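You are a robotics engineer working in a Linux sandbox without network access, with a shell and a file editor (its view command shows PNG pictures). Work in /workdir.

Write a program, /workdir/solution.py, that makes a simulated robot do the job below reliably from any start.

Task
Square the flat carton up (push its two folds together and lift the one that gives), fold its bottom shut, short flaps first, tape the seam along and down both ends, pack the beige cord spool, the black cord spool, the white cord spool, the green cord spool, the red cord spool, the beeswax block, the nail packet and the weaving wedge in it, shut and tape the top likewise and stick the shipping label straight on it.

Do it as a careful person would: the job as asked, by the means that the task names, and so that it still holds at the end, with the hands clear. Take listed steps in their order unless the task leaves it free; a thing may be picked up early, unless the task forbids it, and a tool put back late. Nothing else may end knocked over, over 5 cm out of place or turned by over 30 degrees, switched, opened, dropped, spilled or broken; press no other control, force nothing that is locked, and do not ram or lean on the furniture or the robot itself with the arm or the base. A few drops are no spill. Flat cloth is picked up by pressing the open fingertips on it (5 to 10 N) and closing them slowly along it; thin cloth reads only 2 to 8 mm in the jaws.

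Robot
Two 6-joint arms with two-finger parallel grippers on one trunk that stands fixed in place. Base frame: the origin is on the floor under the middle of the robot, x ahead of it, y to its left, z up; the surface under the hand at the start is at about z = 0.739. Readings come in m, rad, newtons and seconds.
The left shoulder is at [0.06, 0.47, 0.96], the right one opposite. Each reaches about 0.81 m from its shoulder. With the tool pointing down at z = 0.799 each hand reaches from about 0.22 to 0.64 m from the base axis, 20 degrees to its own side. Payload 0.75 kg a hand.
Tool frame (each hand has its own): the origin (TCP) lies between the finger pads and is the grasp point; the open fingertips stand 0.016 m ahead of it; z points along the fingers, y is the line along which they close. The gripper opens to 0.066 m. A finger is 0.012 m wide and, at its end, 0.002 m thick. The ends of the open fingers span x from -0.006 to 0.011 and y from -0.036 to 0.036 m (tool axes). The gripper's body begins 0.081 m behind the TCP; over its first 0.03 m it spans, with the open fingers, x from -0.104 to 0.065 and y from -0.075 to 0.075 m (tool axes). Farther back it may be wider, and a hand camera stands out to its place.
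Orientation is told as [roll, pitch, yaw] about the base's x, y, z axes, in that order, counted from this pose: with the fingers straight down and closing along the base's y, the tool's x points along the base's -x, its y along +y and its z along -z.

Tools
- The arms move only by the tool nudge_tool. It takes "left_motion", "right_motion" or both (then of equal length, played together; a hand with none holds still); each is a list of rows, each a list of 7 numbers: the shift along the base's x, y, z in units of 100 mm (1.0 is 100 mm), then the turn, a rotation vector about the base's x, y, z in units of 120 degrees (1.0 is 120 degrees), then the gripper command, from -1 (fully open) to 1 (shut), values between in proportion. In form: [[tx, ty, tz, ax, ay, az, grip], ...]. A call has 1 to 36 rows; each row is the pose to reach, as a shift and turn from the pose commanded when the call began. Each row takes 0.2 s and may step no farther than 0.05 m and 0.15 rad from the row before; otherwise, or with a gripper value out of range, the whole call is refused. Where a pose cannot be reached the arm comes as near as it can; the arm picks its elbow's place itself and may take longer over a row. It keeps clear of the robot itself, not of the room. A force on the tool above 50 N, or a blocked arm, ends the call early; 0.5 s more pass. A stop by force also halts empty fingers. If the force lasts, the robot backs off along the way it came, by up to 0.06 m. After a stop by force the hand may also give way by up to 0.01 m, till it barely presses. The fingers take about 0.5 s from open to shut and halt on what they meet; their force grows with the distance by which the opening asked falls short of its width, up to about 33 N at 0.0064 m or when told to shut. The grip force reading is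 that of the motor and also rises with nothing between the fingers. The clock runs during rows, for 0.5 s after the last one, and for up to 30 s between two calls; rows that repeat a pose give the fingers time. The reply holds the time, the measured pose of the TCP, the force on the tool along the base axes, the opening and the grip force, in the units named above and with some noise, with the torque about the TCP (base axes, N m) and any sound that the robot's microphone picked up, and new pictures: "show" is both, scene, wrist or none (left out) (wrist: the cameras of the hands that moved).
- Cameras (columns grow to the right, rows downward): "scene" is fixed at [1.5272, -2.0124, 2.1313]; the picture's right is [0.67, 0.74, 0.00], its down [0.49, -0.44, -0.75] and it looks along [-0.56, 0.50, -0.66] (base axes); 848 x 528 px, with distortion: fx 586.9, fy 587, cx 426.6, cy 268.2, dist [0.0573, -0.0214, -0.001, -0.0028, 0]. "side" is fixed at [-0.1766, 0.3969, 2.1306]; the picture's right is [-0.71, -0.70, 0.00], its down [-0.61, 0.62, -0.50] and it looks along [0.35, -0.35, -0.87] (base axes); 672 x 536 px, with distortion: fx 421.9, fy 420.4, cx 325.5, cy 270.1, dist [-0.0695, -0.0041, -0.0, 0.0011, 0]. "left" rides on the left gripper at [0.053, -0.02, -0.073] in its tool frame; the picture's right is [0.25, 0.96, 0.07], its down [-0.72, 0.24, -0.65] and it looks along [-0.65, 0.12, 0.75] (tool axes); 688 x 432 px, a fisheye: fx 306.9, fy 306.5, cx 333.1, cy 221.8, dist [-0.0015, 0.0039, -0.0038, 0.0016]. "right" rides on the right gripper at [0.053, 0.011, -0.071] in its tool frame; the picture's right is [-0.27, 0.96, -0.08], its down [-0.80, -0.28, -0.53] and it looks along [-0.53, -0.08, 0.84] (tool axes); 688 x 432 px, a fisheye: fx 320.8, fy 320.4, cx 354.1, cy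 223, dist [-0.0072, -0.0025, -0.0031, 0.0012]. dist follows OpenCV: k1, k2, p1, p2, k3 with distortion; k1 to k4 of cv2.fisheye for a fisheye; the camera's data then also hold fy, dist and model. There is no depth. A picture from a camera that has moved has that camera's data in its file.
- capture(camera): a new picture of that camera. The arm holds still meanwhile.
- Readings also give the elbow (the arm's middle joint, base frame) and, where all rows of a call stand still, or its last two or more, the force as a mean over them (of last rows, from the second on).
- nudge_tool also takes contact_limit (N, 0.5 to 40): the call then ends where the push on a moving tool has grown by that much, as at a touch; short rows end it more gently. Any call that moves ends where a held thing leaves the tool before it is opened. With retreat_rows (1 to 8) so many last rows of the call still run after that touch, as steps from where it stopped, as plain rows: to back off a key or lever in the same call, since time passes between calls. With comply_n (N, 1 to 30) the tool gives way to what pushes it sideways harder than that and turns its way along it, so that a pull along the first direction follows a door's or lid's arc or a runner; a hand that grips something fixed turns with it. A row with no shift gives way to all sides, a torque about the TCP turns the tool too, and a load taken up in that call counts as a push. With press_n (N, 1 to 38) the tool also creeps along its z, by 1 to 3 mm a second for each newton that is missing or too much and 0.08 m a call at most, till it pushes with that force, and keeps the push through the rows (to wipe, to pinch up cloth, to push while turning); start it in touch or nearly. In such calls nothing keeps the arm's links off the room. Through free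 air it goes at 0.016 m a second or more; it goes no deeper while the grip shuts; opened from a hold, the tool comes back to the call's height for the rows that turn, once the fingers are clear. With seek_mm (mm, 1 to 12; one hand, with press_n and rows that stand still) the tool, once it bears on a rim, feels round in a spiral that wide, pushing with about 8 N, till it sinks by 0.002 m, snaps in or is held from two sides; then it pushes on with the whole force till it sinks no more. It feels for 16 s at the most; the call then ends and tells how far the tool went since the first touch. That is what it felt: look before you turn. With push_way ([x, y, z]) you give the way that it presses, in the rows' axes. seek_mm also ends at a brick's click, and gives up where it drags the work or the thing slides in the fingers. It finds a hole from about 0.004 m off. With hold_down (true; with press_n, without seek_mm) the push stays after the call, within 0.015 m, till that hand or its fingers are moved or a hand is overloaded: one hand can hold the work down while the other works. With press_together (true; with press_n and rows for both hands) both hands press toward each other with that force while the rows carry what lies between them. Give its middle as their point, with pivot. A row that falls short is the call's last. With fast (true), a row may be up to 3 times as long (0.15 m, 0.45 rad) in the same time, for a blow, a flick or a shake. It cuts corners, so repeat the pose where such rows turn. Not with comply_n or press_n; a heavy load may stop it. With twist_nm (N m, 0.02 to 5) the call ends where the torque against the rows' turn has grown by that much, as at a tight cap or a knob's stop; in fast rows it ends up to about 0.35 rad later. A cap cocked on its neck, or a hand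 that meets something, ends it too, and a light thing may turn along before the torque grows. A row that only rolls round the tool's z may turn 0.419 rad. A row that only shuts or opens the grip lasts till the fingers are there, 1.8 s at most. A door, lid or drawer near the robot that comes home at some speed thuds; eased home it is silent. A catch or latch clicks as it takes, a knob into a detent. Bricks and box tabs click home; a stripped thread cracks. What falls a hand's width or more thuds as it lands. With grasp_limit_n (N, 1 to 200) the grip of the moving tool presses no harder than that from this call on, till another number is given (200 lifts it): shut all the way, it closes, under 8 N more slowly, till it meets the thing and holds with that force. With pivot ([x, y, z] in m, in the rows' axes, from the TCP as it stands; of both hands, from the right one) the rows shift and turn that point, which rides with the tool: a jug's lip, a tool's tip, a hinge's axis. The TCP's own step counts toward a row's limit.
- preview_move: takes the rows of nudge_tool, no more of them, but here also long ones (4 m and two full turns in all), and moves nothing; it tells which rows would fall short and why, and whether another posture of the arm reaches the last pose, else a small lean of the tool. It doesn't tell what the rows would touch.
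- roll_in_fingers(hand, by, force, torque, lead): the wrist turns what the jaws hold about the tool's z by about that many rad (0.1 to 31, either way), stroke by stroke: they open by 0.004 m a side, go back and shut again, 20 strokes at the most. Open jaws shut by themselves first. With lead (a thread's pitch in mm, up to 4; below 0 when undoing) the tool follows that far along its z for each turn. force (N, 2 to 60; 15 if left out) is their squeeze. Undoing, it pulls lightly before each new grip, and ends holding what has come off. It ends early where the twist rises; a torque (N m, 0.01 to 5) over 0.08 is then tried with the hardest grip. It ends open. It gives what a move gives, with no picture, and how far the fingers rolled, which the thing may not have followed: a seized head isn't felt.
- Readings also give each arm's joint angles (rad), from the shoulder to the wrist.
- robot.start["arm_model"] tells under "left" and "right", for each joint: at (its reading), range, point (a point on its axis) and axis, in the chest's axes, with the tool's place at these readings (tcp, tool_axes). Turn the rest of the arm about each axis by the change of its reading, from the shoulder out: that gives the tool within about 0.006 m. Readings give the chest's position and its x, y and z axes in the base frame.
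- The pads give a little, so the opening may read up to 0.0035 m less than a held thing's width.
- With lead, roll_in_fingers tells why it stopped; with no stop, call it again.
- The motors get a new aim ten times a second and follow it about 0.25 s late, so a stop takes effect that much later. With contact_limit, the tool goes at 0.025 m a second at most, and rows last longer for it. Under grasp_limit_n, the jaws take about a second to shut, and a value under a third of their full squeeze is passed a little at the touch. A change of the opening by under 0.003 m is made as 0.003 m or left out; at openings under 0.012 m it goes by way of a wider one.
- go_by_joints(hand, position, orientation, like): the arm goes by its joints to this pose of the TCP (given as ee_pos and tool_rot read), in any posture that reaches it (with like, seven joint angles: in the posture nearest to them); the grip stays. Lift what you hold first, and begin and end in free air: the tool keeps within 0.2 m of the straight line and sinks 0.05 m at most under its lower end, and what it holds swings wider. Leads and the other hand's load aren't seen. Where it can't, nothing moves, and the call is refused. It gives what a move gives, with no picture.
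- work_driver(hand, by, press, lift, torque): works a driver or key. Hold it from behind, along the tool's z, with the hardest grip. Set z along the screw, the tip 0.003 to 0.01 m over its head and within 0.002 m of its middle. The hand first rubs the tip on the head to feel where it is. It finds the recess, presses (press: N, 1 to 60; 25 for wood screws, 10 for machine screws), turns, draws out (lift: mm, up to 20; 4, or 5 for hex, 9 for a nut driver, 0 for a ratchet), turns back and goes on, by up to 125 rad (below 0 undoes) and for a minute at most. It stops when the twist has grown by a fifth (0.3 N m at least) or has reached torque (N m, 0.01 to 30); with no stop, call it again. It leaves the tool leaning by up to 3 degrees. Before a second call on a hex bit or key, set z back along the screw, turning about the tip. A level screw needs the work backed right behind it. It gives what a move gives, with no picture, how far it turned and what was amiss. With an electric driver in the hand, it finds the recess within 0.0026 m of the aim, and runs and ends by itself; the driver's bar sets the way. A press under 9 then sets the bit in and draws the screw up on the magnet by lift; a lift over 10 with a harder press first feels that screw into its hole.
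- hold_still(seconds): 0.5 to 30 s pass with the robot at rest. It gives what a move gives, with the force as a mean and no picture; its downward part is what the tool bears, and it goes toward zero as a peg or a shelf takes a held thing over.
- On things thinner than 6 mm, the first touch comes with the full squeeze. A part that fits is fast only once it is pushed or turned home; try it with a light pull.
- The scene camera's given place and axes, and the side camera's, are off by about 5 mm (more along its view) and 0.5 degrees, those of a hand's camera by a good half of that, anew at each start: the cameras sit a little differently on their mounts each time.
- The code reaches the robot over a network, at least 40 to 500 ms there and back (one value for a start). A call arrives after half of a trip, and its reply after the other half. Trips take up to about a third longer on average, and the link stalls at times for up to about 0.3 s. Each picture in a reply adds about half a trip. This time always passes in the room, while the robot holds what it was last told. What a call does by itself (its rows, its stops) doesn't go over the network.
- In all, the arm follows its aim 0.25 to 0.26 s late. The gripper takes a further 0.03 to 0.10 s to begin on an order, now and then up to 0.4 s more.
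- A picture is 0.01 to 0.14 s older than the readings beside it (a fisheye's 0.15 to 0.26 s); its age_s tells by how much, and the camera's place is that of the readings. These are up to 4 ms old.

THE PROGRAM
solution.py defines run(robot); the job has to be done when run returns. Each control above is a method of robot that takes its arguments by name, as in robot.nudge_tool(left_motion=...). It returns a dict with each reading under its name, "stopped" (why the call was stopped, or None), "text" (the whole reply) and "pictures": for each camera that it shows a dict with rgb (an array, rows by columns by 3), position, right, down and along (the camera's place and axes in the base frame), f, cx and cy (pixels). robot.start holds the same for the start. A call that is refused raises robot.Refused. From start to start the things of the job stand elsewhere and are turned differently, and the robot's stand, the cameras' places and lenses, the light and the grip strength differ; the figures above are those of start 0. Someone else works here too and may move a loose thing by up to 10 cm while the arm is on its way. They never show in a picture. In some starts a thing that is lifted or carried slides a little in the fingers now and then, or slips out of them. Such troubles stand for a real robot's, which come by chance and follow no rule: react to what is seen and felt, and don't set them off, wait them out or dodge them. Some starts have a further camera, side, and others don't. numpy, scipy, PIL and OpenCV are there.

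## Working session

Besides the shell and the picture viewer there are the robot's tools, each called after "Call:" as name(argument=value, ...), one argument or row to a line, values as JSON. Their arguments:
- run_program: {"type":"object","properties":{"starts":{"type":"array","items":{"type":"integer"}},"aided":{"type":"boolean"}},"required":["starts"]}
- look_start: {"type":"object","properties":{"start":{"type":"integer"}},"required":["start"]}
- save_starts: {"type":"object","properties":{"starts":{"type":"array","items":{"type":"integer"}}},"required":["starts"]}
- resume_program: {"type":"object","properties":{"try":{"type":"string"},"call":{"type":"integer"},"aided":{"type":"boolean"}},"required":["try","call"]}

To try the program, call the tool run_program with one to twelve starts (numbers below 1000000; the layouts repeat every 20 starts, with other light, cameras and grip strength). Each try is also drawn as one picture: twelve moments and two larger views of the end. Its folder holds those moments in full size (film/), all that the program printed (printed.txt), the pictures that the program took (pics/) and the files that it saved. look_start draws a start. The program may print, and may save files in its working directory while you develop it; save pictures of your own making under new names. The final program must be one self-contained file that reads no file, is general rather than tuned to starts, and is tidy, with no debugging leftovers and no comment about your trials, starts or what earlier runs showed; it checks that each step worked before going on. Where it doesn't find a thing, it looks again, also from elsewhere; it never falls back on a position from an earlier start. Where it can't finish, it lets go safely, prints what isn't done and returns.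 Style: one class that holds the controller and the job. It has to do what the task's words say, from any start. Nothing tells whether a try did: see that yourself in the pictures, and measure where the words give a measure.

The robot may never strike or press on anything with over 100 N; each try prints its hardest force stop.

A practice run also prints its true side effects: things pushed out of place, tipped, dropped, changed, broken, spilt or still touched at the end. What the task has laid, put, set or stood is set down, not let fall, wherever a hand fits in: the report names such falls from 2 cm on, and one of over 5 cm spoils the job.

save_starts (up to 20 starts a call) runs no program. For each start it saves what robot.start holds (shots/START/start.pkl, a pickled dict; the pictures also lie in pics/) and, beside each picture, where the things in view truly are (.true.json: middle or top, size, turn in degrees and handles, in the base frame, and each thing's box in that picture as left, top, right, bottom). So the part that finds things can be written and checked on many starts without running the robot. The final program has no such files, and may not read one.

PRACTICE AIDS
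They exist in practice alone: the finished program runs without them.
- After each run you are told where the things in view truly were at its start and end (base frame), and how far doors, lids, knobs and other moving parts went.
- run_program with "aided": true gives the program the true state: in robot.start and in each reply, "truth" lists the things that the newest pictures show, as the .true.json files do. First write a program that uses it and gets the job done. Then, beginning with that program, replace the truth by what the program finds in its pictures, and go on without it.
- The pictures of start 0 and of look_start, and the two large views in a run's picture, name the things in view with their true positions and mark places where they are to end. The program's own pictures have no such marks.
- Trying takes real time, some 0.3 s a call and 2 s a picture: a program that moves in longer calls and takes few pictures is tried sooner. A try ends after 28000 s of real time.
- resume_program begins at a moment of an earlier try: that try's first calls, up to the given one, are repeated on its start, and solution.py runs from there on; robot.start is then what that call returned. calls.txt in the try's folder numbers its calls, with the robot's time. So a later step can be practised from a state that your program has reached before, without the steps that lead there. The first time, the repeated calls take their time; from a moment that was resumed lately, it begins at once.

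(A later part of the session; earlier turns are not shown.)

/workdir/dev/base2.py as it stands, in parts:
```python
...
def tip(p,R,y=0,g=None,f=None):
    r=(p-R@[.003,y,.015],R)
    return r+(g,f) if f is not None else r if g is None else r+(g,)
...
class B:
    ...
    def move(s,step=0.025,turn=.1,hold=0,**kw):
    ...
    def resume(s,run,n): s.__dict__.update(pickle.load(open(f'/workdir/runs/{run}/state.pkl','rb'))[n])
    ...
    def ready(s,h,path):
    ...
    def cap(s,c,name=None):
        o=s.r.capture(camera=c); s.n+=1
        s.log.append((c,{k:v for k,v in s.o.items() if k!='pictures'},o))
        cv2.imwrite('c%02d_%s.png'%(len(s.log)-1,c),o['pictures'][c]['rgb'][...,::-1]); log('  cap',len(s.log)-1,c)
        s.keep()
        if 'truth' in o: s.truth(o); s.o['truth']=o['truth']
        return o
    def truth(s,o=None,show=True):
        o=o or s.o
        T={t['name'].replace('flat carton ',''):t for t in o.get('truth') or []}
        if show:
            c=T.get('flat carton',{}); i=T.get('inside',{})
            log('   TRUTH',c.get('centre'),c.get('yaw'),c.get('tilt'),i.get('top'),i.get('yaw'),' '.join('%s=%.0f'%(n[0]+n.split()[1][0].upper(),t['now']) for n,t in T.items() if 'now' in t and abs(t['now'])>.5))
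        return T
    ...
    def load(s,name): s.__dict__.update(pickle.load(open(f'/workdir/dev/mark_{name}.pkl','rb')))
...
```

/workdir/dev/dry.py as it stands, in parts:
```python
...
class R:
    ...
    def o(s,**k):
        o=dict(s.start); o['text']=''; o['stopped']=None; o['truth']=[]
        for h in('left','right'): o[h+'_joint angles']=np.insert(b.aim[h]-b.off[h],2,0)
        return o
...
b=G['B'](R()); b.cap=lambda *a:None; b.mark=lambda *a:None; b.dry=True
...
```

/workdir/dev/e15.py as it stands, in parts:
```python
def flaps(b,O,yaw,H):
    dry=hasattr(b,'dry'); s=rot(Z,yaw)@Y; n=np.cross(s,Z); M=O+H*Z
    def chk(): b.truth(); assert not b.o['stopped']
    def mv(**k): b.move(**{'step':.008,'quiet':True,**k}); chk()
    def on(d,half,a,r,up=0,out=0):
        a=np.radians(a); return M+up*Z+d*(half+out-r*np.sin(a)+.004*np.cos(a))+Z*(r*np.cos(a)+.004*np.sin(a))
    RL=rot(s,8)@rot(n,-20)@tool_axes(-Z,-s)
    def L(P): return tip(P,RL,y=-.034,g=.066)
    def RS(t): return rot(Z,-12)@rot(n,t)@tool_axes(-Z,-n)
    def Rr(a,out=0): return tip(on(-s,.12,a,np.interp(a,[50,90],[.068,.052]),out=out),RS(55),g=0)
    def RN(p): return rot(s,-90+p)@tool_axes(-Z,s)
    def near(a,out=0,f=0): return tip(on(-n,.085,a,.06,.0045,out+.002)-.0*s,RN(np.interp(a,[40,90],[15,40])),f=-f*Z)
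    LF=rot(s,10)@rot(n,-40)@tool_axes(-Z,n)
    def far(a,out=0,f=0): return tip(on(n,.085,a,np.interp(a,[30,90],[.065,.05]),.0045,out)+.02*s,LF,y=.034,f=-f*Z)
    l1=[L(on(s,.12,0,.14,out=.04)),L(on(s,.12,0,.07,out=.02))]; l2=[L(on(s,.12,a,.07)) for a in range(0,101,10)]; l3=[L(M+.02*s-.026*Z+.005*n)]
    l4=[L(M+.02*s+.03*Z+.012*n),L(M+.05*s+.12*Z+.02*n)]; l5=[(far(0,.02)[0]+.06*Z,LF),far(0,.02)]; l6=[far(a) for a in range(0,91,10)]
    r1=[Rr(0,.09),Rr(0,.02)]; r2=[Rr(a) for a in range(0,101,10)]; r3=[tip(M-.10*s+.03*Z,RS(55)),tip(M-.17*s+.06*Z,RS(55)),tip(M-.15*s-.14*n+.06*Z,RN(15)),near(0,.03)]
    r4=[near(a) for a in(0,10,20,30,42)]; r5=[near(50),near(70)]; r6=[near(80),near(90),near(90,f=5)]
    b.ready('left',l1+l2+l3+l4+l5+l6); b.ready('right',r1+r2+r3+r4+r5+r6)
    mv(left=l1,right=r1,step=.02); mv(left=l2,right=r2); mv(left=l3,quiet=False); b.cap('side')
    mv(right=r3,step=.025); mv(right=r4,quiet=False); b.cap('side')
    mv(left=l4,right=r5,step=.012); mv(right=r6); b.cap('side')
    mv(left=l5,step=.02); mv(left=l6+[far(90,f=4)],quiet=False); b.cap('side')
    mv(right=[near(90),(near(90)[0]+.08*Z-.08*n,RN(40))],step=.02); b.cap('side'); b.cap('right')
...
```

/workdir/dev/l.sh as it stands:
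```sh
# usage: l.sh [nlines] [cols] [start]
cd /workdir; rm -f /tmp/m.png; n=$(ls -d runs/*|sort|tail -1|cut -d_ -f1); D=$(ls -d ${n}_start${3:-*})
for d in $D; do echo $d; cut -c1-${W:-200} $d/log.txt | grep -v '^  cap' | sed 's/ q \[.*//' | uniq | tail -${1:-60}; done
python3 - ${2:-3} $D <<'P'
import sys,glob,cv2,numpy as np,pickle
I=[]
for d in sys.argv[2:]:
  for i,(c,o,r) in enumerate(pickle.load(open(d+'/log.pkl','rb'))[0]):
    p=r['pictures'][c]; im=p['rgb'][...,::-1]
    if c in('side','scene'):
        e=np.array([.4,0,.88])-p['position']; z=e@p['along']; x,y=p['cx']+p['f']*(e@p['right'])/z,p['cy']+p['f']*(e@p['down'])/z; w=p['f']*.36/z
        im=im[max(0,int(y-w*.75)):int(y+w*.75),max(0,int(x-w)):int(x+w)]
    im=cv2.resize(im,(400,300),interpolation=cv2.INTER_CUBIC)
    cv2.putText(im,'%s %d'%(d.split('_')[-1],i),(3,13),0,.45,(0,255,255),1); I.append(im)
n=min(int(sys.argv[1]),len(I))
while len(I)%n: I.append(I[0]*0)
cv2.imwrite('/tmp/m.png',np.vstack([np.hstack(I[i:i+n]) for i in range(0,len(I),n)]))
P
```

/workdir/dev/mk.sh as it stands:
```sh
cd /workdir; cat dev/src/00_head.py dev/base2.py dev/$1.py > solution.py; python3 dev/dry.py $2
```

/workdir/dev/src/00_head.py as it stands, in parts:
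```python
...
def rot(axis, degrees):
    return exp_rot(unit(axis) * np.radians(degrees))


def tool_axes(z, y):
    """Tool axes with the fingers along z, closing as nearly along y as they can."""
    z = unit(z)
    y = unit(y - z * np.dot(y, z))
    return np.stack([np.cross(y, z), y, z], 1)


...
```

View /workdir/start0/pics/000_scene.png

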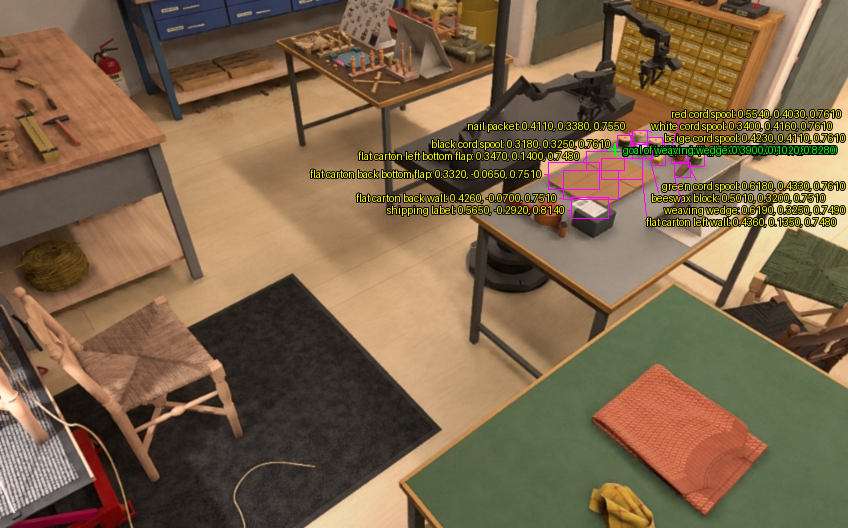

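View /workdir/start0/pics/000_side.png

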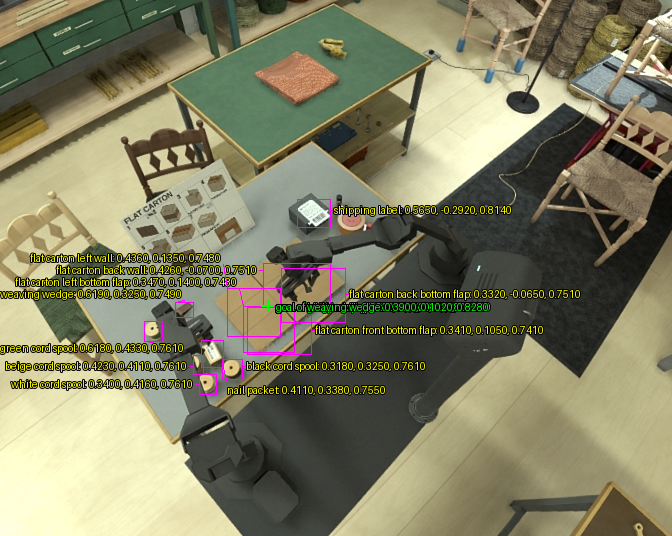

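```bash
cd /workdir; ls shots/0/pics; python3 -c "
import json
for t in json.load(open('shots/0/pics/000_side.true.json'))['things']: print(json.dumps(t))
"; cat dev/dry.py; cat runs/034_start0/log.txt | cut -c1-160 | tail -40
```

```text
000_left.json
000_left.png
000_left.true.json
000_right.json
000_right.png
000_right.true.json
000_scene.json
000_scene.png
000_scene.true.json
000_side.json
000_side.png
000_side.true.json
{"name": "flat carton", "centre": [0.435, 0.1, 0.741], "size": [0.24, 0.101, 0.004], "yaw": -93.0, "tilt": 0, "foot_top_z": [0.739, 0.743]}
{"name": "beige cord spool", "centre": [0.423, 0.411, 0.761], "size": [0.054, 0.054, 0.045], "yaw": -72.0, "tilt": 0, "foot_top_z": [0.739, 0.784], "box": [193, 355, 203, 374]}
{"name": "flat carton inside", "top": [0.39, 0.102, 0.828], "size": [0.228, 0.158], "yaw": -93.0}
{"name": "black cord spool", "centre": [0.318, 0.325, 0.761], "size": [0.054, 0.054, 0.045], "yaw": -52.0, "tilt": 0, "foot_top_z": [0.739, 0.784], "box": [222, 359, 242, 379]}
{"name": "white cord spool", "centre": [0.34, 0.416, 0.761], "size": [0.054, 0.054, 0.045], "yaw": 34.0, "tilt": 0, "foot_top_z": [0.739, 0.784], "box": [199, 374, 216, 394]}
{"name": "green cord spool", "centre": [0.618, 0.433, 0.761], "size": [0.054, 0.054, 0.045], "yaw": 58.0, "tilt": 0, "foot_top_z": [0.739, 0.784], "box": [144, 321, 162, 341]}
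{"name": "red cord spool", "centre": [0.554, 0.403, 0.761], "size": [0.054, 0.054, 0.045], "yaw": 98.0, "tilt": 0, "foot_top_z": [0.739, 0.784]}
{"name": "beeswax block", "centre": [0.501, 0.32, 0.751], "size": [0.056, 0.033, 0.024], "yaw": -81.0, "tilt": 0, "foot_top_z": [0.739, 0.763]}
{"name": "nail packet", "centre": [0.411, 0.338, 0.755], "size": [0.072, 0.043, 0.031], "yaw": -13.0, "tilt": 0, "foot_top_z": [0.739, 0.771], "box": [201, 340, 223, 367]}
{"name": "weaving wedge", "centre": [0.619, 0.325, 0.749], "size": [0.094, 0.029, 0.02], "yaw": -83.0, "tilt": 0, "foot_top_z": [0.739, 0.759], "box": [175, 302, 193, 317]}
{"name": "shipping label", "centre": [0.565, -0.292, 0.814], "size": [0.076, 0.114, 0.0], "yaw": -93.0, "tilt": 0, "foot_top_z": [0.814, 0.815], "box": [297, 199, 330, 227]}
{"name": "flat carton back bottom flap", "centre": [0.332, -0.065, 0.751], "handles": [[0.295, -0.102, 0.751]], "moves": "turns", "axis": [-0.05, -1.0, 0.0], "pivot": [0.375, -0.067, 0.751], "now": 0.0, "shut_open": [90.0, 0.0], "box": [281, 268, 345, 322]}
{"name": "flat carton front bottom flap", "centre": [0.341, 0.105, 0.741], "handles": [[0.308, 0.145, 0.741]], "moves": "turns", "axis": [0.05, 1.0, 0.0], "pivot": [0.384, 0.102, 0.741], "now": 0.0, "shut_open": [90.0, 0.0], "box": [247, 307, 311, 354]}
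{"name": "flat carton left bottom flap", "centre": [0.347, 0.14, 0.748], "handles": [[0.31, 0.114, 0.749]], "moves": "turns", "axis": [-0.05, -1.0, 0.03], "pivot": [0.39, 0.137, 0.748], "now": 0.0, "shut_open": [90.0, 0.0], "box": [243, 306, 294, 352]}
{"name": "flat carton back wall", "centre": [0.426, -0.07, 0.751], "moves": "turns", "axis": [-1.0, 0.05, 0.0], "pivot": [0.42, -0.19, 0.749], "now": 178.0, "shut_open": [90.0, 0.0], "box": [263, 263, 330, 307]}
{"name": "flat carton left wall", "centre": [0.436, 0.135, 0.748], "moves": "turns", "axis": [-1.0, 0.05, 0.0], "pivot": [0.432, 0.05, 0.749], "now": 2.0, "shut_open": [90.0, 0.0], "box": [227, 288, 280, 336]}
import sys,os,pickle
st=sys.argv[1] if len(sys.argv)>1 else '0'
os.makedirs(f'/tmp/dry_start{st}',exist_ok=True); os.chdir(f'/tmp/dry_start{st}')
G={}; exec(open('/workdir/solution.py').read(),G); np=G['np']
class R:
    start=pickle.load(open(f'/workdir/shots/{st}/start.pkl','rb'))
    def o(s,**k):
        o=dict(s.start); o['text']=''; o['stopped']=None; o['truth']=[]
        for h in('left','right'): o[h+'_joint angles']=np.insert(b.aim[h]-b.off[h],2,0)
        return o
    nudge_tool=go_by_joints=hold_still=o
b=G['B'](R()); b.cap=lambda *a:None; b.mark=lambda *a:None; b.dry=True
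try: G['exp'](b); print('dry ok',b.n)
except Exception as e:
    import traceback; print('DRY FAIL',[f.lineno for f in traceback.extract_tb(e.__traceback__)][1:3],repr(e)[:300])
  cap 1 side
   TRUTH [0.307, -0.06, 0.884] -63.0 90 [0.385, -0.022, 0.929] -63.0 lW=91 rW=91
#18 l t81 [0.349 0.119 0.879] e [4 0 6] [-0.7 -0.5  0.3] F [-7 12  7] gap66 q [0.7 0.5 2.4 2.8 1.2 0.1]
#18 r t81 [ 0.482 -0.129  0.879] e [ 5 -4  4] [-0.1 -0.2 -0.3] F [ -2 -10   9] gap0 q [ 0.3  1.   1.2  1.5  1.6 -0.7]
   TRUTH [0.31, -0.061, 0.876] -63.0 90 [0.387, -0.022, 0.92] -63.0 lW=91 rW=91
   TRUTH [0.302, -0.055, 0.876] -63.0 90 [0.38, -0.015, 0.92] -63.0 lW=90 rW=90
  cap 2 side
   TRUTH [0.302, -0.055, 0.876] -63.0 90 [0.38, -0.015, 0.92] -63.0 lW=90 rW=90
MARK up0 20
#21 l t87 [0.323 0.165 1.077] e [1 2 4] [-0.2 -0.2 -0. ] F [ 2  0 -4] gap66 q [ 0.7 -0.3  2.4  2.2  0.5  0.8]
#21 r t87 [ 0.484 -0.197  0.99 ] e [-1 -1 -5] [-0.5  0.7  0. ] F [ 9  2 -4] gap0 q [ 0.2  0.7  1.3  1.4  1.7 -0.5]
ready left [ 0.7  0.1  0.8  0.2  0.5 -1.8] [ 0.9  0.7  1.6  0.5  1.5 -0.4]
#22 l t91 [0.318 0.106 1.09 ] e [0 2 3] [-0.4 -0.3  0.4] F [-4  6 -3] gap66 q [ 0.9  0.1  1.4  0.2  1.3 -1.8]
ready right [ 0.2 -0.3  1.4 -2.2 -1.5 -1.6] [ 1.5  0.5  2.7  2.  -0.5  1.4]
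#23 r t97 [ 0.484 -0.217  1.003] e [-1  0  3] [-0.2 -0.7 -0.1] F [-6 -1 -1] gap0 q [ 0.2  0.5  1.4 -2.2 -1.5  1.3]
   TRUTH [0.302, -0.055, 0.876] -63.0 90 [0.38, -0.015, 0.92] -63.0 rW=90 lW=90
   TRUTH [0.307, -0.062, 0.876] -63.0 90 [0.385, -0.023, 0.92] -63.0 rB=99 lB=99 rW=90
#26 l t106 [ 0.39  -0.021  0.924] e [0 0 3] [-0.3 -0.1 -0.1] F [-6  7  2] gap66 q [ 0.9  0.7  1.1  0.2  1.1 -1.8]
   TRUTH [0.319, -0.082, 0.876] -66.0 90 [0.398, -0.047, 0.92] -66.0 rB=98 lB=114 rW=90 bW=90
  cap 3 side
   TRUTH [0.319, -0.082, 0.876] -66.0 90 [0.398, -0.047, 0.92] -66.0 rB=98 lB=114 bW=90
   TRUTH [0.319, -0.082, 0.876] -66.0 90 [0.398, -0.047, 0.92] -66.0 lB=114 bW=90 lW=90
#29 r t117 [ 0.324 -0.046  0.982] e [-2  2  2] [ 0.4 -0.2  0.4] F [-3 -6  2] gap0 q [ 1.3  0.2  2.1  1.2 -0.8 -0.8]
   TRUTH [0.351, -0.062, 0.876] -56.0 90 [0.423, -0.014, 0.92] -56.0 fB=4 lB=111 rB=55 lW=88 bW=92
  cap 4 side
   TRUTH [0.351, -0.062, 0.876] -56.0 90 [0.423, -0.014, 0.92] -56.0 fB=4 lB=111 rB=55 lW=88 bW=92
   TRUTH [0.368, -0.046, 0.876] -57.0 90 [0.441, 0.0, 0.92] -57.0 fB=1 lB=70 rB=55 lW=88
   TRUTH [0.372, -0.042, 0.876] -58.0 90 [0.445, 0.003, 0.92] -58.0 fB=1 lB=69 rB=55 lW=88
  cap 5 side
   TRUTH [0.372, -0.042, 0.876] -58.0 90 [0.445, 0.003, 0.92] -58.0 fB=1 lB=69 rB=55 lW=88
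   TRUTH [0.372, -0.042, 0.876] -58.0 90 [0.445, 0.003, 0.92] -58.0 fB=1 lB=69 rB=55
#35 l t134 [0.375 0.011 0.943] e [ 2  3 -6] [0.3 0.6 0.5] F [1 0 5] gap66 q [ 0.9  0.4  1.6  0.5  0.5 -0.5]
   TRUTH [0.367, -0.032, 0.876] -35.0 90 [0.417, 0.039, 0.92] -35.0 fB=-2 lB=83 rB=54 lW=88
  cap 6 side
   TRUTH [0.367, -0.032, 0.876] -35.0 90 [0.417, 0.039, 0.92] -35.0 fB=-2 lB=83 rB=54 lW=88
   TRUTH [0.367, -0.032, 0.876] -35.0 90 [0.417, 0.039, 0.92] -35.0 fB=-2 lB=84 rB=54 lW=88
  cap 7 side
   TRUTH [0.367, -0.032, 0.876] -35.0 90 [0.417, 0.039, 0.92] -35.0 fB=-2 lB=84 rB=54 lW=88
  cap 8 right
   TRUTH [0.367, -0.032, 0.876] -35.0 90 [0.417, 0.039, 0.92] -35.0 fB=-2 lB=84 rB=54 lW=88
```

```bash
cd /workdir; python3 - <<'P'
s=open('dev/e15.py').read()
s=s[:s.index("    b.ready('left'")]
s=s.replace("l3=[L(M+.02*s-.026*Z+.005*n)]","l3=[L(M+.016*s-.02*Z+.005*n),L(M+.016*s-.03*Z+.005*n)]")
s+='''    mv(right=(*Rr(100),-4*Z),hold=2,quiet=False); mv(left=l3,quiet=False); b.cap('side'); b.cap('left')
    mv(right=[(*Rr(98),0*Z)]+r3,step=.025); mv(right=r4,quiet=False); b.cap('side')
    mv(left=l4,right=r5,step=.012); mv(right=r6); b.cap('side')
    mv(left=l5,step=.02); mv(left=l6+[far(90,f=4)],quiet=False); b.cap('side')
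    mv(right=[near(90),(near(90)[0]+.08*Z-.08*n,RN(40))],step=.02); b.cap('side'); b.cap('right')
def exp(b):
    b.resume('034_start0',25)
    flaps(b,np.array([.385,-.023,b.F[0][2]]),27,.1824)
'''
open('dev/e17.py','w').write(s)
P
sh dev/mk.sh e17; tail -22 runs/034_start0/calls.txt | head -8
```

```text
dry ok 34
18 81.0 s nudge_tool
19 83.0 s nudge_tool
20 83.4 s capture
21 87.2 s nudge_tool
22 91.0 s go_by_joints
23 96.8 s go_by_joints
24 98.7 s nudge_tool
25 104.3 s nudge_tool
```

Call:
resume_program(
  try="034_start0",
  call=25,
  aided=true,
)

```text
start 0: the program ran to its end; ended at 142 s after 16 calls; force stops 0; side effects: mo carton left bottom is still touched; mo carton front bottom is still touched; picture: runs/035_start0/film.png
truly, at the start (base frame, m): flat carton middle [0.435, 0.1, 0.741], turned -93.0 degrees; beige cord spool middle [0.423, 0.411, 0.761], turned -72.0 degrees; flat carton inside top [0.39, 0.102, 0.828], turned -93.0 degrees; black cord spool middle [0.318, 0.325, 0.761], turned -52.0 degrees; white cord spool middle [0.34, 0.416, 0.761], turned 34.0 degrees; green cord spool middle [0.618, 0.433, 0.761], turned 58.0 degrees; red cord spool middle [0.554, 0.403, 0.761], turned 98.0 degrees; beeswax block middle [0.501, 0.32, 0.751], turned -81.0 degrees; nail packet middle [0.411, 0.338, 0.755], turned -13.0 degrees; weaving wedge middle [0.619, 0.325, 0.749], turned -83.0 degrees; shipping label middle [0.565, -0.292, 0.814], turned -93.0 degrees; flat carton back bottom flap middle [0.332, -0.065, 0.751], turned to 0.0 degrees (shut 90.0, open 0.0); flat carton front bottom flap middle [0.341, 0.105, 0.741], turned to 0.0 degrees (shut 90.0, open 0.0); flat carton left bottom flap middle [0.347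, 0.14, 0.748], turned to 0.0 degrees (shut 90.0, open 0.0); flat carton back wall middle [0.426, -0.07, 0.751], turned to 178.0 degrees (shut 90.0, open 0.0); flat carton left wall middle [0.436, 0.135, 0.748], turned to 2.0 degrees (shut 90.0, open 0.0)
truly, at the end (base frame, m): flat carton middle [0.368, -0.036, 0.876], turned -37.0 degrees; beige cord spool middle [0.423, 0.411, 0.761], turned -72.0 degrees; flat carton inside top [0.42, 0.033, 0.92], turned -37.0 degrees; black cord spool middle [0.318, 0.325, 0.761], turned -52.0 degrees; white cord spool middle [0.34, 0.416, 0.761], turned 34.0 degrees; green cord spool middle [0.618, 0.433, 0.761], turned 58.0 degrees; red cord spool middle [0.554, 0.403, 0.761], turned 98.0 degrees; beeswax block middle [0.501, 0.32, 0.751], turned -81.0 degrees; nail packet middle [0.411, 0.338, 0.755], turned -13.0 degrees; weaving wedge middle [0.619, 0.325, 0.749], turned -83.0 degrees; shipping label middle [0.565, -0.293, 0.814], turned -93.0 degrees; flat carton front bottom flap middle [0.367, -0.038, 0.969], turned to -2.3 degrees (shut 90.0, open 0.0); flat carton left bottom flap middle [0.358, 0.078, 0.929], turned to 81.2 degrees (shut 90.0, open 0.0); flat carton right bottom flap middle [0.491, -0.019, 0.946], turned to 56.7 degrees (shut 90.0, open 0.0); flat carton left wall middle [0.325, 0.105, 0.876], turned to 88.2 degrees (shut 90.0, open 0.0); flat carton back bottom flap middle [0.476, 0.1, 0.969], turned to 0.0 degrees (shut 90.0, open 0.0)
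truly, parts that move: flat carton back bottom flap turns from 90 (shut) to 0 (open) degrees: 0 at the start, 0 to 0 on the way, 0 at the end; flat carton front bottom flap turns from 90 (shut) to 0 (open) degrees: 0 at the start, -2.3 to 3 on the way, -2.3 at the end; flat carton left bottom flap turns from 90 (shut) to 0 (open) degrees: 0 at the start, 0 to 117.8 on the way, 81.2 at the end; flat carton back wall turns from 90 (shut) to 0 (open) degrees: 178 at the start, 45 to 178 on the way, 92.4 at the end; flat carton left wall turns from 90 (shut) to 0 (open) degrees: 2 at the start, 2 to 135 on the way, 88.2 at the end; flat carton left top flap turns from 90 (shut) to 0 (open) degrees: 0 at the start, 0 to 0 on the way, 0 at the end; flat carton front top flap turns from 90 (shut) to 0 (open) degrees: 0 at the start, 0 to 0.3 on the way, -0 at the end; flat carton back top flap turns from 90 (shut) to 0 (open) degrees: 0 at the start, 0 to 0 on the way, 0 at the end
```

```bash
cd /workdir; sh dev/l.sh 40 4
```

```text
runs/035_start0
#26 r t106 [ 0.416 -0.091  0.924] e [-2  3 -3] [-0.3  0.1  0.3] F [5 3 2] gap0
   TRUTH [0.307, -0.062, 0.876] -64.0 90 [0.384, -0.023, 0.92] -64.0 lB=99 bW=90 lW=90
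#27 l t108 [ 0.395 -0.031  0.919] e [ 1 -1  2] [-0.1 -0.3 -0.1] F [1 0 4] gap66
   TRUTH [0.322, -0.088, 0.876] -67.0 90 [0.402, -0.054, 0.92] -67.0 lB=116 bW=90 lW=90
   TRUTH [0.322, -0.088, 0.876] -67.0 90 [0.402, -0.054, 0.92] -67.0 rB=100 lB=116 bW=90
   TRUTH [0.322, -0.088, 0.876] -67.0 90 [0.402, -0.054, 0.92] -67.0 rB=100 lB=116 rW=90 bW=90
   TRUTH [0.323, -0.094, 0.876] -67.0 90 [0.402, -0.06, 0.92] -67.0 lB=118 bW=90 lW=90
#31 r t120 [ 0.326 -0.049  0.982] e [-2  3  1] [ 0.1 -0.2  0.4] F [-3 -4  1] gap0
   TRUTH [0.356, -0.067, 0.876] -57.0 90 [0.429, -0.021, 0.92] -57.0 fB=3 lB=111 rB=57 lW=88 bW=92
   TRUTH [0.367, -0.046, 0.876] -57.0 90 [0.439, 0.001, 0.92] -57.0 fB=1 lB=72 rB=57 lW=88
   TRUTH [0.371, -0.042, 0.876] -57.0 90 [0.444, 0.005, 0.92] -57.0 fB=1 lB=72 rB=57 lW=88
   TRUTH [0.371, -0.042, 0.876] -57.0 90 [0.444, 0.005, 0.92] -57.0 fB=1 lB=72 rB=57
#37 l t138 [0.379 0.006 0.943] e [ 3  3 -6] [0.6 0.3 0.3] F [0 1 2] gap66
   TRUTH [0.368, -0.037, 0.876] -37.0 90 [0.42, 0.033, 0.92] -37.0 fB=-2 lB=81 rB=57 lW=88
   TRUTH [0.368, -0.036, 0.876] -37.0 90 [0.42, 0.033, 0.92] -37.0 fB=-2 lB=81 rB=57 lW=88
```

View /tmp/m.png

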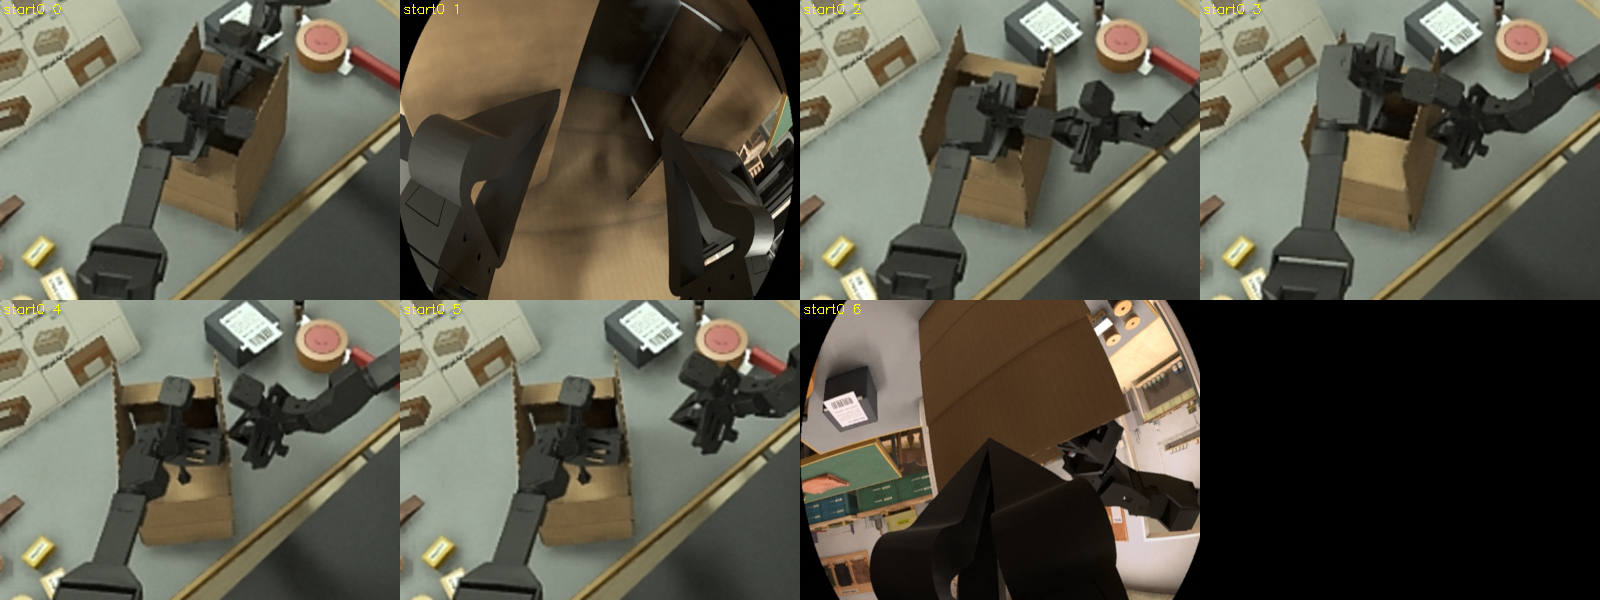

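```bash
cd /workdir; cat > dev/e18.py <<'P'
def flaps(b,O,yaw,H):
    dry=hasattr(b,'dry'); s=rot(Z,yaw)@Y; n=np.cross(s,Z); M=O+H*Z
    def chk(): b.truth(); assert not b.o['stopped']
    def mv(**k): b.move(**{'step':.008,'quiet':True,**k}); chk()
    def on(d,half,a,r,up=0,out=0):
        a=np.radians(a); return M+up*Z+d*(half+out-r*np.sin(a)+.004*np.cos(a))+Z*(r*np.cos(a)+.004*np.sin(a))
    RL=rot(s,8)@rot(n,-20)@tool_axes(-Z,-s)
    def L(P): return tip(P,RL,y=-.034,g=.066)
    RS=rot(n,33)@tool_axes(-Z,s)
    def Rr(a,out=0): return tip(on(-s,.12,a,np.interp(a,[30,90],[.06,.052]),out=out),RS,y=.034,g=.066)
    def RN(p): return rot(s,-90+p)@tool_axes(-Z,s)
    def near(a,out=0,f=0): return tip(on(-n,.085,a,np.interp(a,[0,90],[.07,.06]),.0045,out+.002)-.0*s,RN(np.interp(a,[40,90],[15,40])),f=-f*Z)
    LF=rot(s,10)@rot(n,-40)@tool_axes(-Z,n)
    def far(a,out=0,f=0): return tip(on(n,.085,a,np.interp(a,[30,90],[.065,.05]),.0045,out)+.02*s,LF,y=.034,f=-f*Z)
    l1=[L(on(s,.12,0,.14,out=.04)),L(on(s,.12,0,.07,out=.02))]; l2=[L(on(s,.12,a,.07)) for a in range(0,101,10)]; l3=[L(M+.016*s-.02*Z+.005*n),L(M+.016*s-.03*Z+.005*n)]
    l4=[L(M+.02*s+.03*Z+.012*n),L(M+.05*s+.12*Z+.02*n)]; l5=[(far(0,.02)[0]+.06*Z,LF),far(0,.02)]; l6=[far(a) for a in range(0,91,10)]
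    r1=[Rr(0,.09),Rr(0,.02)]; r2=[Rr(a) for a in range(0,101,10)]; r3=[tip(M-.10*s+.03*Z,RS,y=.034),tip(M-.17*s+.06*Z,RS),tip(M-.15*s-.14*n+.06*Z,RN(15)),near(0,.03)]
    r4=[near(a) for a in(0,10,20,30,42)]; r5=[near(50),near(70)]; r6=[near(80),near(90),near(90,f=5)]
    b.ready('left',l1+l2+l3+l4+l5+l6); b.ready('right',r1+r2+r3+r4+r5+r6)
    mv(left=l1,right=r1,step=.02); mv(left=l2,right=r2); mv(left=l3,quiet=False); b.cap('side'); b.cap('left')
    mv(right=r3,step=.025); mv(right=r4,quiet=False); b.cap('side')
    mv(left=l4,right=r5,step=.012); mv(right=r6); b.cap('side')
    mv(left=l5,step=.02); mv(left=l6+[far(90,f=4)],quiet=False); b.cap('side')
    mv(right=[near(90),(near(90)[0]+.08*Z-.08*n,RN(40))],step=.02); b.cap('side'); b.cap('right')
def exp(b):
    b.resume('034_start0',21)
    flaps(b,np.array([.380,-.015,b.F[0][2]]),27,.1824)
P
sh dev/mk.sh e18
```

```text
dry ok 33
```

Call:
resume_program(
  try="034_start0",
  call=21,
  aided=true,
)

```text
start 0: the program ran to its end; ended at 135 s after 19 calls; force stops 0; side effects: mo carton back bottom is still touched; picture: runs/036_start0/film.png
truly, at the start (base frame, m): flat carton middle [0.435, 0.1, 0.741], turned -93.0 degrees; beige cord spool middle [0.423, 0.411, 0.761], turned -72.0 degrees; flat carton inside top [0.39, 0.102, 0.828], turned -93.0 degrees; black cord spool middle [0.318, 0.325, 0.761], turned -52.0 degrees; white cord spool middle [0.34, 0.416, 0.761], turned 34.0 degrees; green cord spool middle [0.618, 0.433, 0.761], turned 58.0 degrees; red cord spool middle [0.554, 0.403, 0.761], turned 98.0 degrees; beeswax block middle [0.501, 0.32, 0.751], turned -81.0 degrees; nail packet middle [0.411, 0.338, 0.755], turned -13.0 degrees; weaving wedge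 middle [0.619, 0.325, 0.749], turned -83.0 degrees; shipping label middle [0.565, -0.292, 0.814], turned -93.0 degrees; flat carton back bottom flap middle [0.332, -0.065, 0.751], turned to 0.0 degrees (shut 90.0, open 0.0); flat carton front bottom flap middle [0.341, 0.105, 0.741], turned to 0.0 degrees (shut 90.0, open 0.0); flat carton left bottom flap middle [0.347, 0.14, 0.748], turned to 0.0 degrees (shut 90.0, open 0.0); flat carton back wall middle [0.426, -0.07, 0.751], turned to 178.0 degrees (shut 90.0, open 0.0); flat carton left wall middle [0.436, 0.135, 0.748], turned to 2.0 degrees (shut 90.0, open 0.0)
truly, at the end (base frame, m): flat carton middle [0.345, -0.075, 0.876], turned -32.0 degrees; beige cord spool middle [0.423, 0.411, 0.761], turned -72.0 degrees; flat carton inside top [0.39, -0.001, 0.92], turned -32.0 degrees; white cord spool middle [0.34, 0.416, 0.761], turned 34.0 degrees; green cord spool middle [0.618, 0.433, 0.761], turned 58.0 degrees; red cord spool middle [0.554, 0.403, 0.761], turned 98.0 degrees; beeswax block middle [0.501, 0.32, 0.751], turned -81.0 degrees; nail packet middle [0.411, 0.338, 0.755], turned -13.0 degrees; weaving wedge middle [0.619, 0.325, 0.749], turned -83.0 degrees; shipping label middle [0.565, -0.293, 0.814], turned -93.0 degrees; flat carton back bottom flap middle [0.435, 0.07, 0.969], turned to 4.3 degrees (shut 90.0, open 0.0); flat carton left bottom flap middle [0.318, 0.044, 0.945], turned to 57.7 degrees (shut 90.0, open 0.0); flat carton front bottom flap middle [0.345, -0.074, 0.969], turned to 0.8 degrees (shut 90.0, open 0.0); flat carton right bottom flap middle [0.463, -0.045, 0.944], turned to 59.3 degrees (shut 90.0, open 0.0); flat carton back wall middle [0.436, 0.073, 0.875],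 turned to 90.1 degrees (shut 90.0, open 0.0); flat carton left wall middle [0.287, 0.064, 0.875], turned to 89.9 degrees (shut 90.0, open 0.0)
truly, parts that move: flat carton back bottom flap turns from 90 (shut) to 0 (open) degrees: 0 at the start, 0 to 4.4 on the way, 4.3 at the end; flat carton front bottom flap turns from 90 (shut) to 0 (open) degrees: 0 at the start, 0 to 3.9 on the way, 0.8 at the end; flat carton left bottom flap turns from 90 (shut) to 0 (open) degrees: 0 at the start, 0 to 99.5 on the way, 57.7 at the end; flat carton back wall turns from 90 (shut) to 0 (open) degrees: 178 at the start, 45 to 178 on the way, 90.1 at the end; flat carton left wall turns from 90 (shut) to 0 (open) degrees: 2 at the start, 2 to 135 on the way, 89.9 at the end; flat carton left top flap turns from 90 (shut) to 0 (open) degrees: 0 at the start, 0 to 0 on the way, 0 at the end; flat carton front top flap turns from 90 (shut) to 0 (open) degrees: 0 at the start, 0 to 0.3 on the way, 0.3 at the end; flat carton back top flap turns from 90 (shut) to 0 (open) degrees: 0 at the start, 0 to 0 on the way, 0 at the end
```

```bash
cd /workdir; sh dev/l.sh 40 4
```

```text
runs/036_start0
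ready left [ 0.7  0.1  0.8  0.2  0.6 -1.8] [ 0.9  0.7  1.6  0.5  1.5 -0.5]
#22 l t91 [0.318 0.11  1.09 ] e [0 3 3] [-0.5 -0.1  0.5] F [-4  4 -4] gap66
ready right [ 0.3 -0.3  1.2 -2.2  0.1 -0.2] [1.5 0.6 2.7 0.6 1.6 2.5]
#23 r t94 [ 0.495 -0.238  0.964] e [ -2  -1 -11] [-0.4  1.6  0.3] F [ 3  0 -3] gap0
   TRUTH [0.302, -0.055, 0.876] -63.0 90 [0.38, -0.015, 0.92] -63.0 lW=90 bW=90
   TRUTH [0.304, -0.053, 0.876] -63.0 90 [0.381, -0.013, 0.92] -63.0 lB=99 bW=92 lW=88
#26 l t103 [ 0.389 -0.022  0.918] e [-1  0  1] [-0.4 -0.5  0. ] F [ 2 -2  6] gap66
   TRUTH [0.302, -0.052, 0.876] -63.0 90 [0.379, -0.012, 0.92] -63.0 lB=99 bW=91 lW=89
   TRUTH [0.302, -0.052, 0.876] -63.0 90 [0.379, -0.012, 0.92] -63.0 rB=99 lB=99 bW=91
   TRUTH [0.302, -0.052, 0.876] -63.0 90 [0.379, -0.012, 0.92] -63.0 rB=99 rW=89 lB=99 bW=91
   TEXT: right hand out of reach, approached as far as the arm can: row 16 (row 16: the arm can't take that pose from this posture; short by 0.019 m and 0.017 rad)
   TRUTH [0.301, -0.052, 0.876] -63.0 90 [0.378, -0.012, 0.92] -63.0 rB=99 lB=100 bW=91
#30 r t112 [ 0.414 -0.162  0.976] e [  87 -120   -8] [-1.6 24.8 11. ] F [-6 -4  1] gap66
   TRUTH [0.337, -0.069, 0.876] -40.0 90 [0.393, -0.003, 0.92] -40.0 rB=100 fB=4 lB=97 bW=88
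   TRUTH [0.337, -0.069, 0.876] -40.0 90 [0.393, -0.002, 0.92] -40.0 rB=100 fB=4 lB=97 bW=88
   TRUTH [0.339, -0.058, 0.876] -35.0 90 [0.389, 0.013, 0.92] -35.0 rB=59 fB=2 rW=89 lB=58
   TRUTH [0.342, -0.056, 0.876] -34.0 90 [0.39, 0.016, 0.92] -34.0 rB=59 fB=2 rW=88 lB=58
   TRUTH [0.344, -0.058, 0.876] -34.0 90 [0.392, 0.014, 0.92] -34.0 bB=1 rB=59 rW=88 fB=1 lB=58
#36 l t130 [0.392 0.011 1.004] e [21  0 55] [-3.8 -9.2 -2.7] F [-2  6 45] gap65
   TRUTH [0.347, -0.071, 0.876] -32.0 90 [0.393, 0.003, 0.92] -32.0 bB=4 lB=58 fB=1 rB=59 rW=90
   TRUTH [0.345, -0.074, 0.876] -32.0 90 [0.39, -0.001, 0.92] -32.0 bB=4 lB=58 fB=1 rB=59 bW=90
   TRUTH [0.345, -0.075, 0.876] -32.0 90 [0.39, -0.001, 0.92] -32.0 bB=4 lB=58 fB=1 rB=59 bW=90
```

View /tmp/m.png

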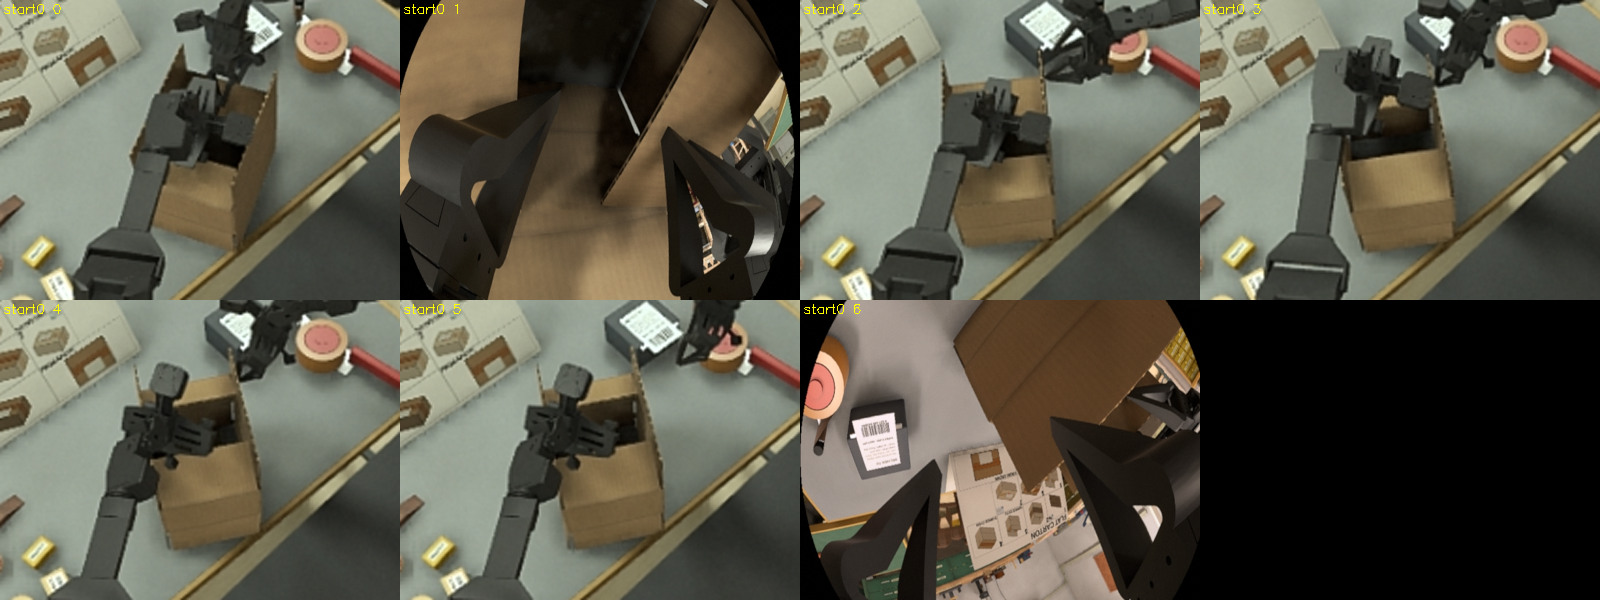

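```bash
cd /workdir; python3 - <<'P'
s=open('dev/e18.py').read()
a=s.index("    b.ready('left'"); e=s.index("mv(right=r4,quiet")
s=s[:a]+"    mv(right=r3[:2]+[tip(M-.19*s-.08*n+.09*Z,RS)],step=.02); b.ready('right',[(*tip(M-.08*s-.15*n+.08*Z,RN(15)),0),r3[3]]+r4+r5+r6); mv(right=(*r3[3],0),step=.02); "+s[e:]
s=s.replace("b.resume('034_start0',21)","b.resume('036_start0',28)").replace("assert not b.o['stopped']","assert not b.o['stopped'] and 'reach' not in b.o['text']")
open('dev/e19.py','w').write(s)
P
sh dev/mk.sh e19; grep ready /tmp/dry_start0/log.txt
```

```text
dry ok 37
ready right [ 1.2 -0.2  1.8  1.3 -1.  -1.6] [ 1.5  0.3  2.5  2.  -0.6 -0.8]
```

Call:
resume_program(
  try="036_start0",
  call=28,
  aided=true,
)

```text
start 0: the program ran to its end; ended at 140 s after 14 calls; force stops 0; side effects: mo carton left bottom is still touched; mo carton front bottom is still touched; picture: runs/037_start0/film.png
truly, at the start (base frame, m): flat carton middle [0.435, 0.1, 0.741], turned -93.0 degrees; beige cord spool middle [0.423, 0.411, 0.761], turned -72.0 degrees; flat carton inside top [0.39, 0.102, 0.828], turned -93.0 degrees; black cord spool middle [0.318, 0.325, 0.761], turned -52.0 degrees; white cord spool middle [0.34, 0.416, 0.761], turned 34.0 degrees; green cord spool middle [0.618, 0.433, 0.761], turned 58.0 degrees; red cord spool middle [0.554, 0.403, 0.761], turned 98.0 degrees; beeswax block middle [0.501, 0.32, 0.751], turned -81.0 degrees; nail packet middle [0.411, 0.338, 0.755], turned -13.0 degrees; weaving wedge middle [0.619, 0.325, 0.749], turned -83.0 degrees; shipping label middle [0.565, -0.292, 0.814], turned -93.0 degrees; flat carton back bottom flap middle [0.332, -0.065, 0.751], turned to 0.0 degrees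 (shut 90.0, open 0.0); flat carton front bottom flap middle [0.341, 0.105, 0.741], turned to 0.0 degrees (shut 90.0, open 0.0); flat carton left bottom flap middle [0.347, 0.14, 0.748], turned to 0.0 degrees (shut 90.0, open 0.0); flat carton back wall middle [0.426, -0.07, 0.751], turned to 178.0 degrees (shut 90.0, open 0.0); flat carton left wall middle [0.436, 0.135, 0.748], turned to 2.0 degrees (shut 90.0, open 0.0)
truly, at the end (base frame, m): flat carton middle [0.336, -0.011, 0.876], turned -45.0 degrees; beige cord spool middle [0.423, 0.411, 0.761], turned -72.0 degrees; flat carton inside top [0.398, 0.05, 0.92], turned -45.0 degrees; black cord spool middle [0.318, 0.325, 0.761], turned -52.0 degrees; white cord spool middle [0.34, 0.416, 0.761], turned 34.0 degrees; green cord spool middle [0.618, 0.433, 0.761], turned 58.0 degrees; red cord spool middle [0.554, 0.403, 0.761], turned 98.0 degrees; beeswax block middle [0.501, 0.32, 0.751], turned -81.0 degrees; nail packet middle [0.411, 0.338, 0.755], turned -13.0 degrees; weaving wedge middle [0.619, 0.325, 0.749], turned -83.0 degrees; shipping label middle [0.565, -0.293, 0.814], turned -93.0 degrees; flat carton front bottom flap middle [0.335, -0.012, 0.969], turned to -1.7 degrees (shut 90.0, open 0.0); flat carton right bottom flap middle [0.46, -0.011, 0.944], turned to 59.8 degrees (shut 90.0, open 0.0); flat carton left bottom flap middle [0.339, 0.108, 0.945], turned to 58.8 degrees (shut 90.0, open 0.0); flat carton back bottom flap middle [0.464, 0.108, 0.969], turned to -1.2 degrees (shut 90.0, open 0.0); flat carton right wall middle [0.485, -0.038, 0.876], turned to 88.3 degrees (shut 90.0, open 0.0)
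truly, parts that move: flat carton back bottom flap turns from 90 (shut) to 0 (open) degrees: 0 at the start, -1.2 to 0 on the way, -1.2 at the end; flat carton front bottom flap turns from 90 (shut) to 0 (open) degrees: 0 at the start, -5.6 to 15 on the way, -1.7 at the end; flat carton left bottom flap turns from 90 (shut) to 0 (open) degrees: 0 at the start, 0 to 99.5 on the way, 58.8 at the end; flat carton back wall turns from 90 (shut) to 0 (open) degrees: 178 at the start, 88 to 178 on the way, 91.4 at the end; flat carton left wall turns from 90 (shut) to 0 (open) degrees: 2 at the start, 2 to 90.3 on the way, 90.3 at the end; flat carton right bottom flap turns from 90 (shut) to 0 (open) degrees: -0 at the start, -0 to 102.6 on the way, 59.8 at the end; flat carton right wall turns from 90 (shut) to 0 (open) degrees: 90.3 at the start, 87.7 to 92 on the way, 88.3 at the end; flat carton front top flap turns from 90 (shut) to 0 (open) degrees: -1.3 at the start, -1.3 to -1.3 on the way, -1.3 at the end
```

```bash
cd /workdir; sh dev/l.sh 40 4
```

```text
runs/037_start0
   TRUTH [0.301, -0.052, 0.876] -63.0 90 [0.378, -0.012, 0.92] -63.0 rB=99 lB=100 bW=91
ready right [ 1.2 -0.2  1.8  1.3 -1.  -1.6] [ 1.5  0.3  2.5  2.  -0.6 -0.8]
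#30 r t112 [ 0.271 -0.158  1.014] e [0 2 5] [0.9 0.1 0.3] F [1 3 1] gap66
   TRUTH [0.288, -0.053, 0.876] -66.0 90 [0.368, -0.018, 0.92] -66.0 fB=-6 rB=101 bW=88 bB=-1 lB=98
#32 r t118 [ 0.321 -0.037  0.993] e [-5  5  9] [ 0.7 -1.   1. ] F [-5 -6  6] gap66
   TRUTH [0.318, -0.03, 0.876] -61.0 90 [0.394, 0.012, 0.92] -61.0 fB=15 rB=103 lB=94 bW=92 rW=88
   TRUTH [0.318, -0.029, 0.876] -61.0 90 [0.394, 0.012, 0.92] -61.0 fB=15 rB=102 lB=94 bW=92 rW=88
   TRUTH [0.346, -0.006, 0.876] -62.0 90 [0.423, 0.034, 0.92] -62.0 fB=2 rB=60 lB=58 bB=-1 rW=89
   TRUTH [0.349, -0.004, 0.876] -62.0 90 [0.426, 0.037, 0.92] -62.0 fB=2 rB=60 lB=58 rW=89 fT=-1
   TRUTH [0.349, -0.004, 0.876] -62.0 90 [0.426, 0.037, 0.92] -62.0 fB=2 bB=-1 lB=58 rB=60 bW=91
#38 l t136 [0.382 0.019 0.945] e [11  8 -4] [0.3 0.3 1.4] F [3 2 5] gap66
   TRUTH [0.352, 0.0, 0.875] -47.0 86 [0.413, 0.056, 0.926] -47.0 fB=-4 rB=60 lB=58 bB=-1 rW=88
   TRUTH [0.336, -0.011, 0.876] -45.0 90 [0.398, 0.05, 0.92] -45.0 fB=-2 rB=60 lB=59 bB=-1 rW=88
```

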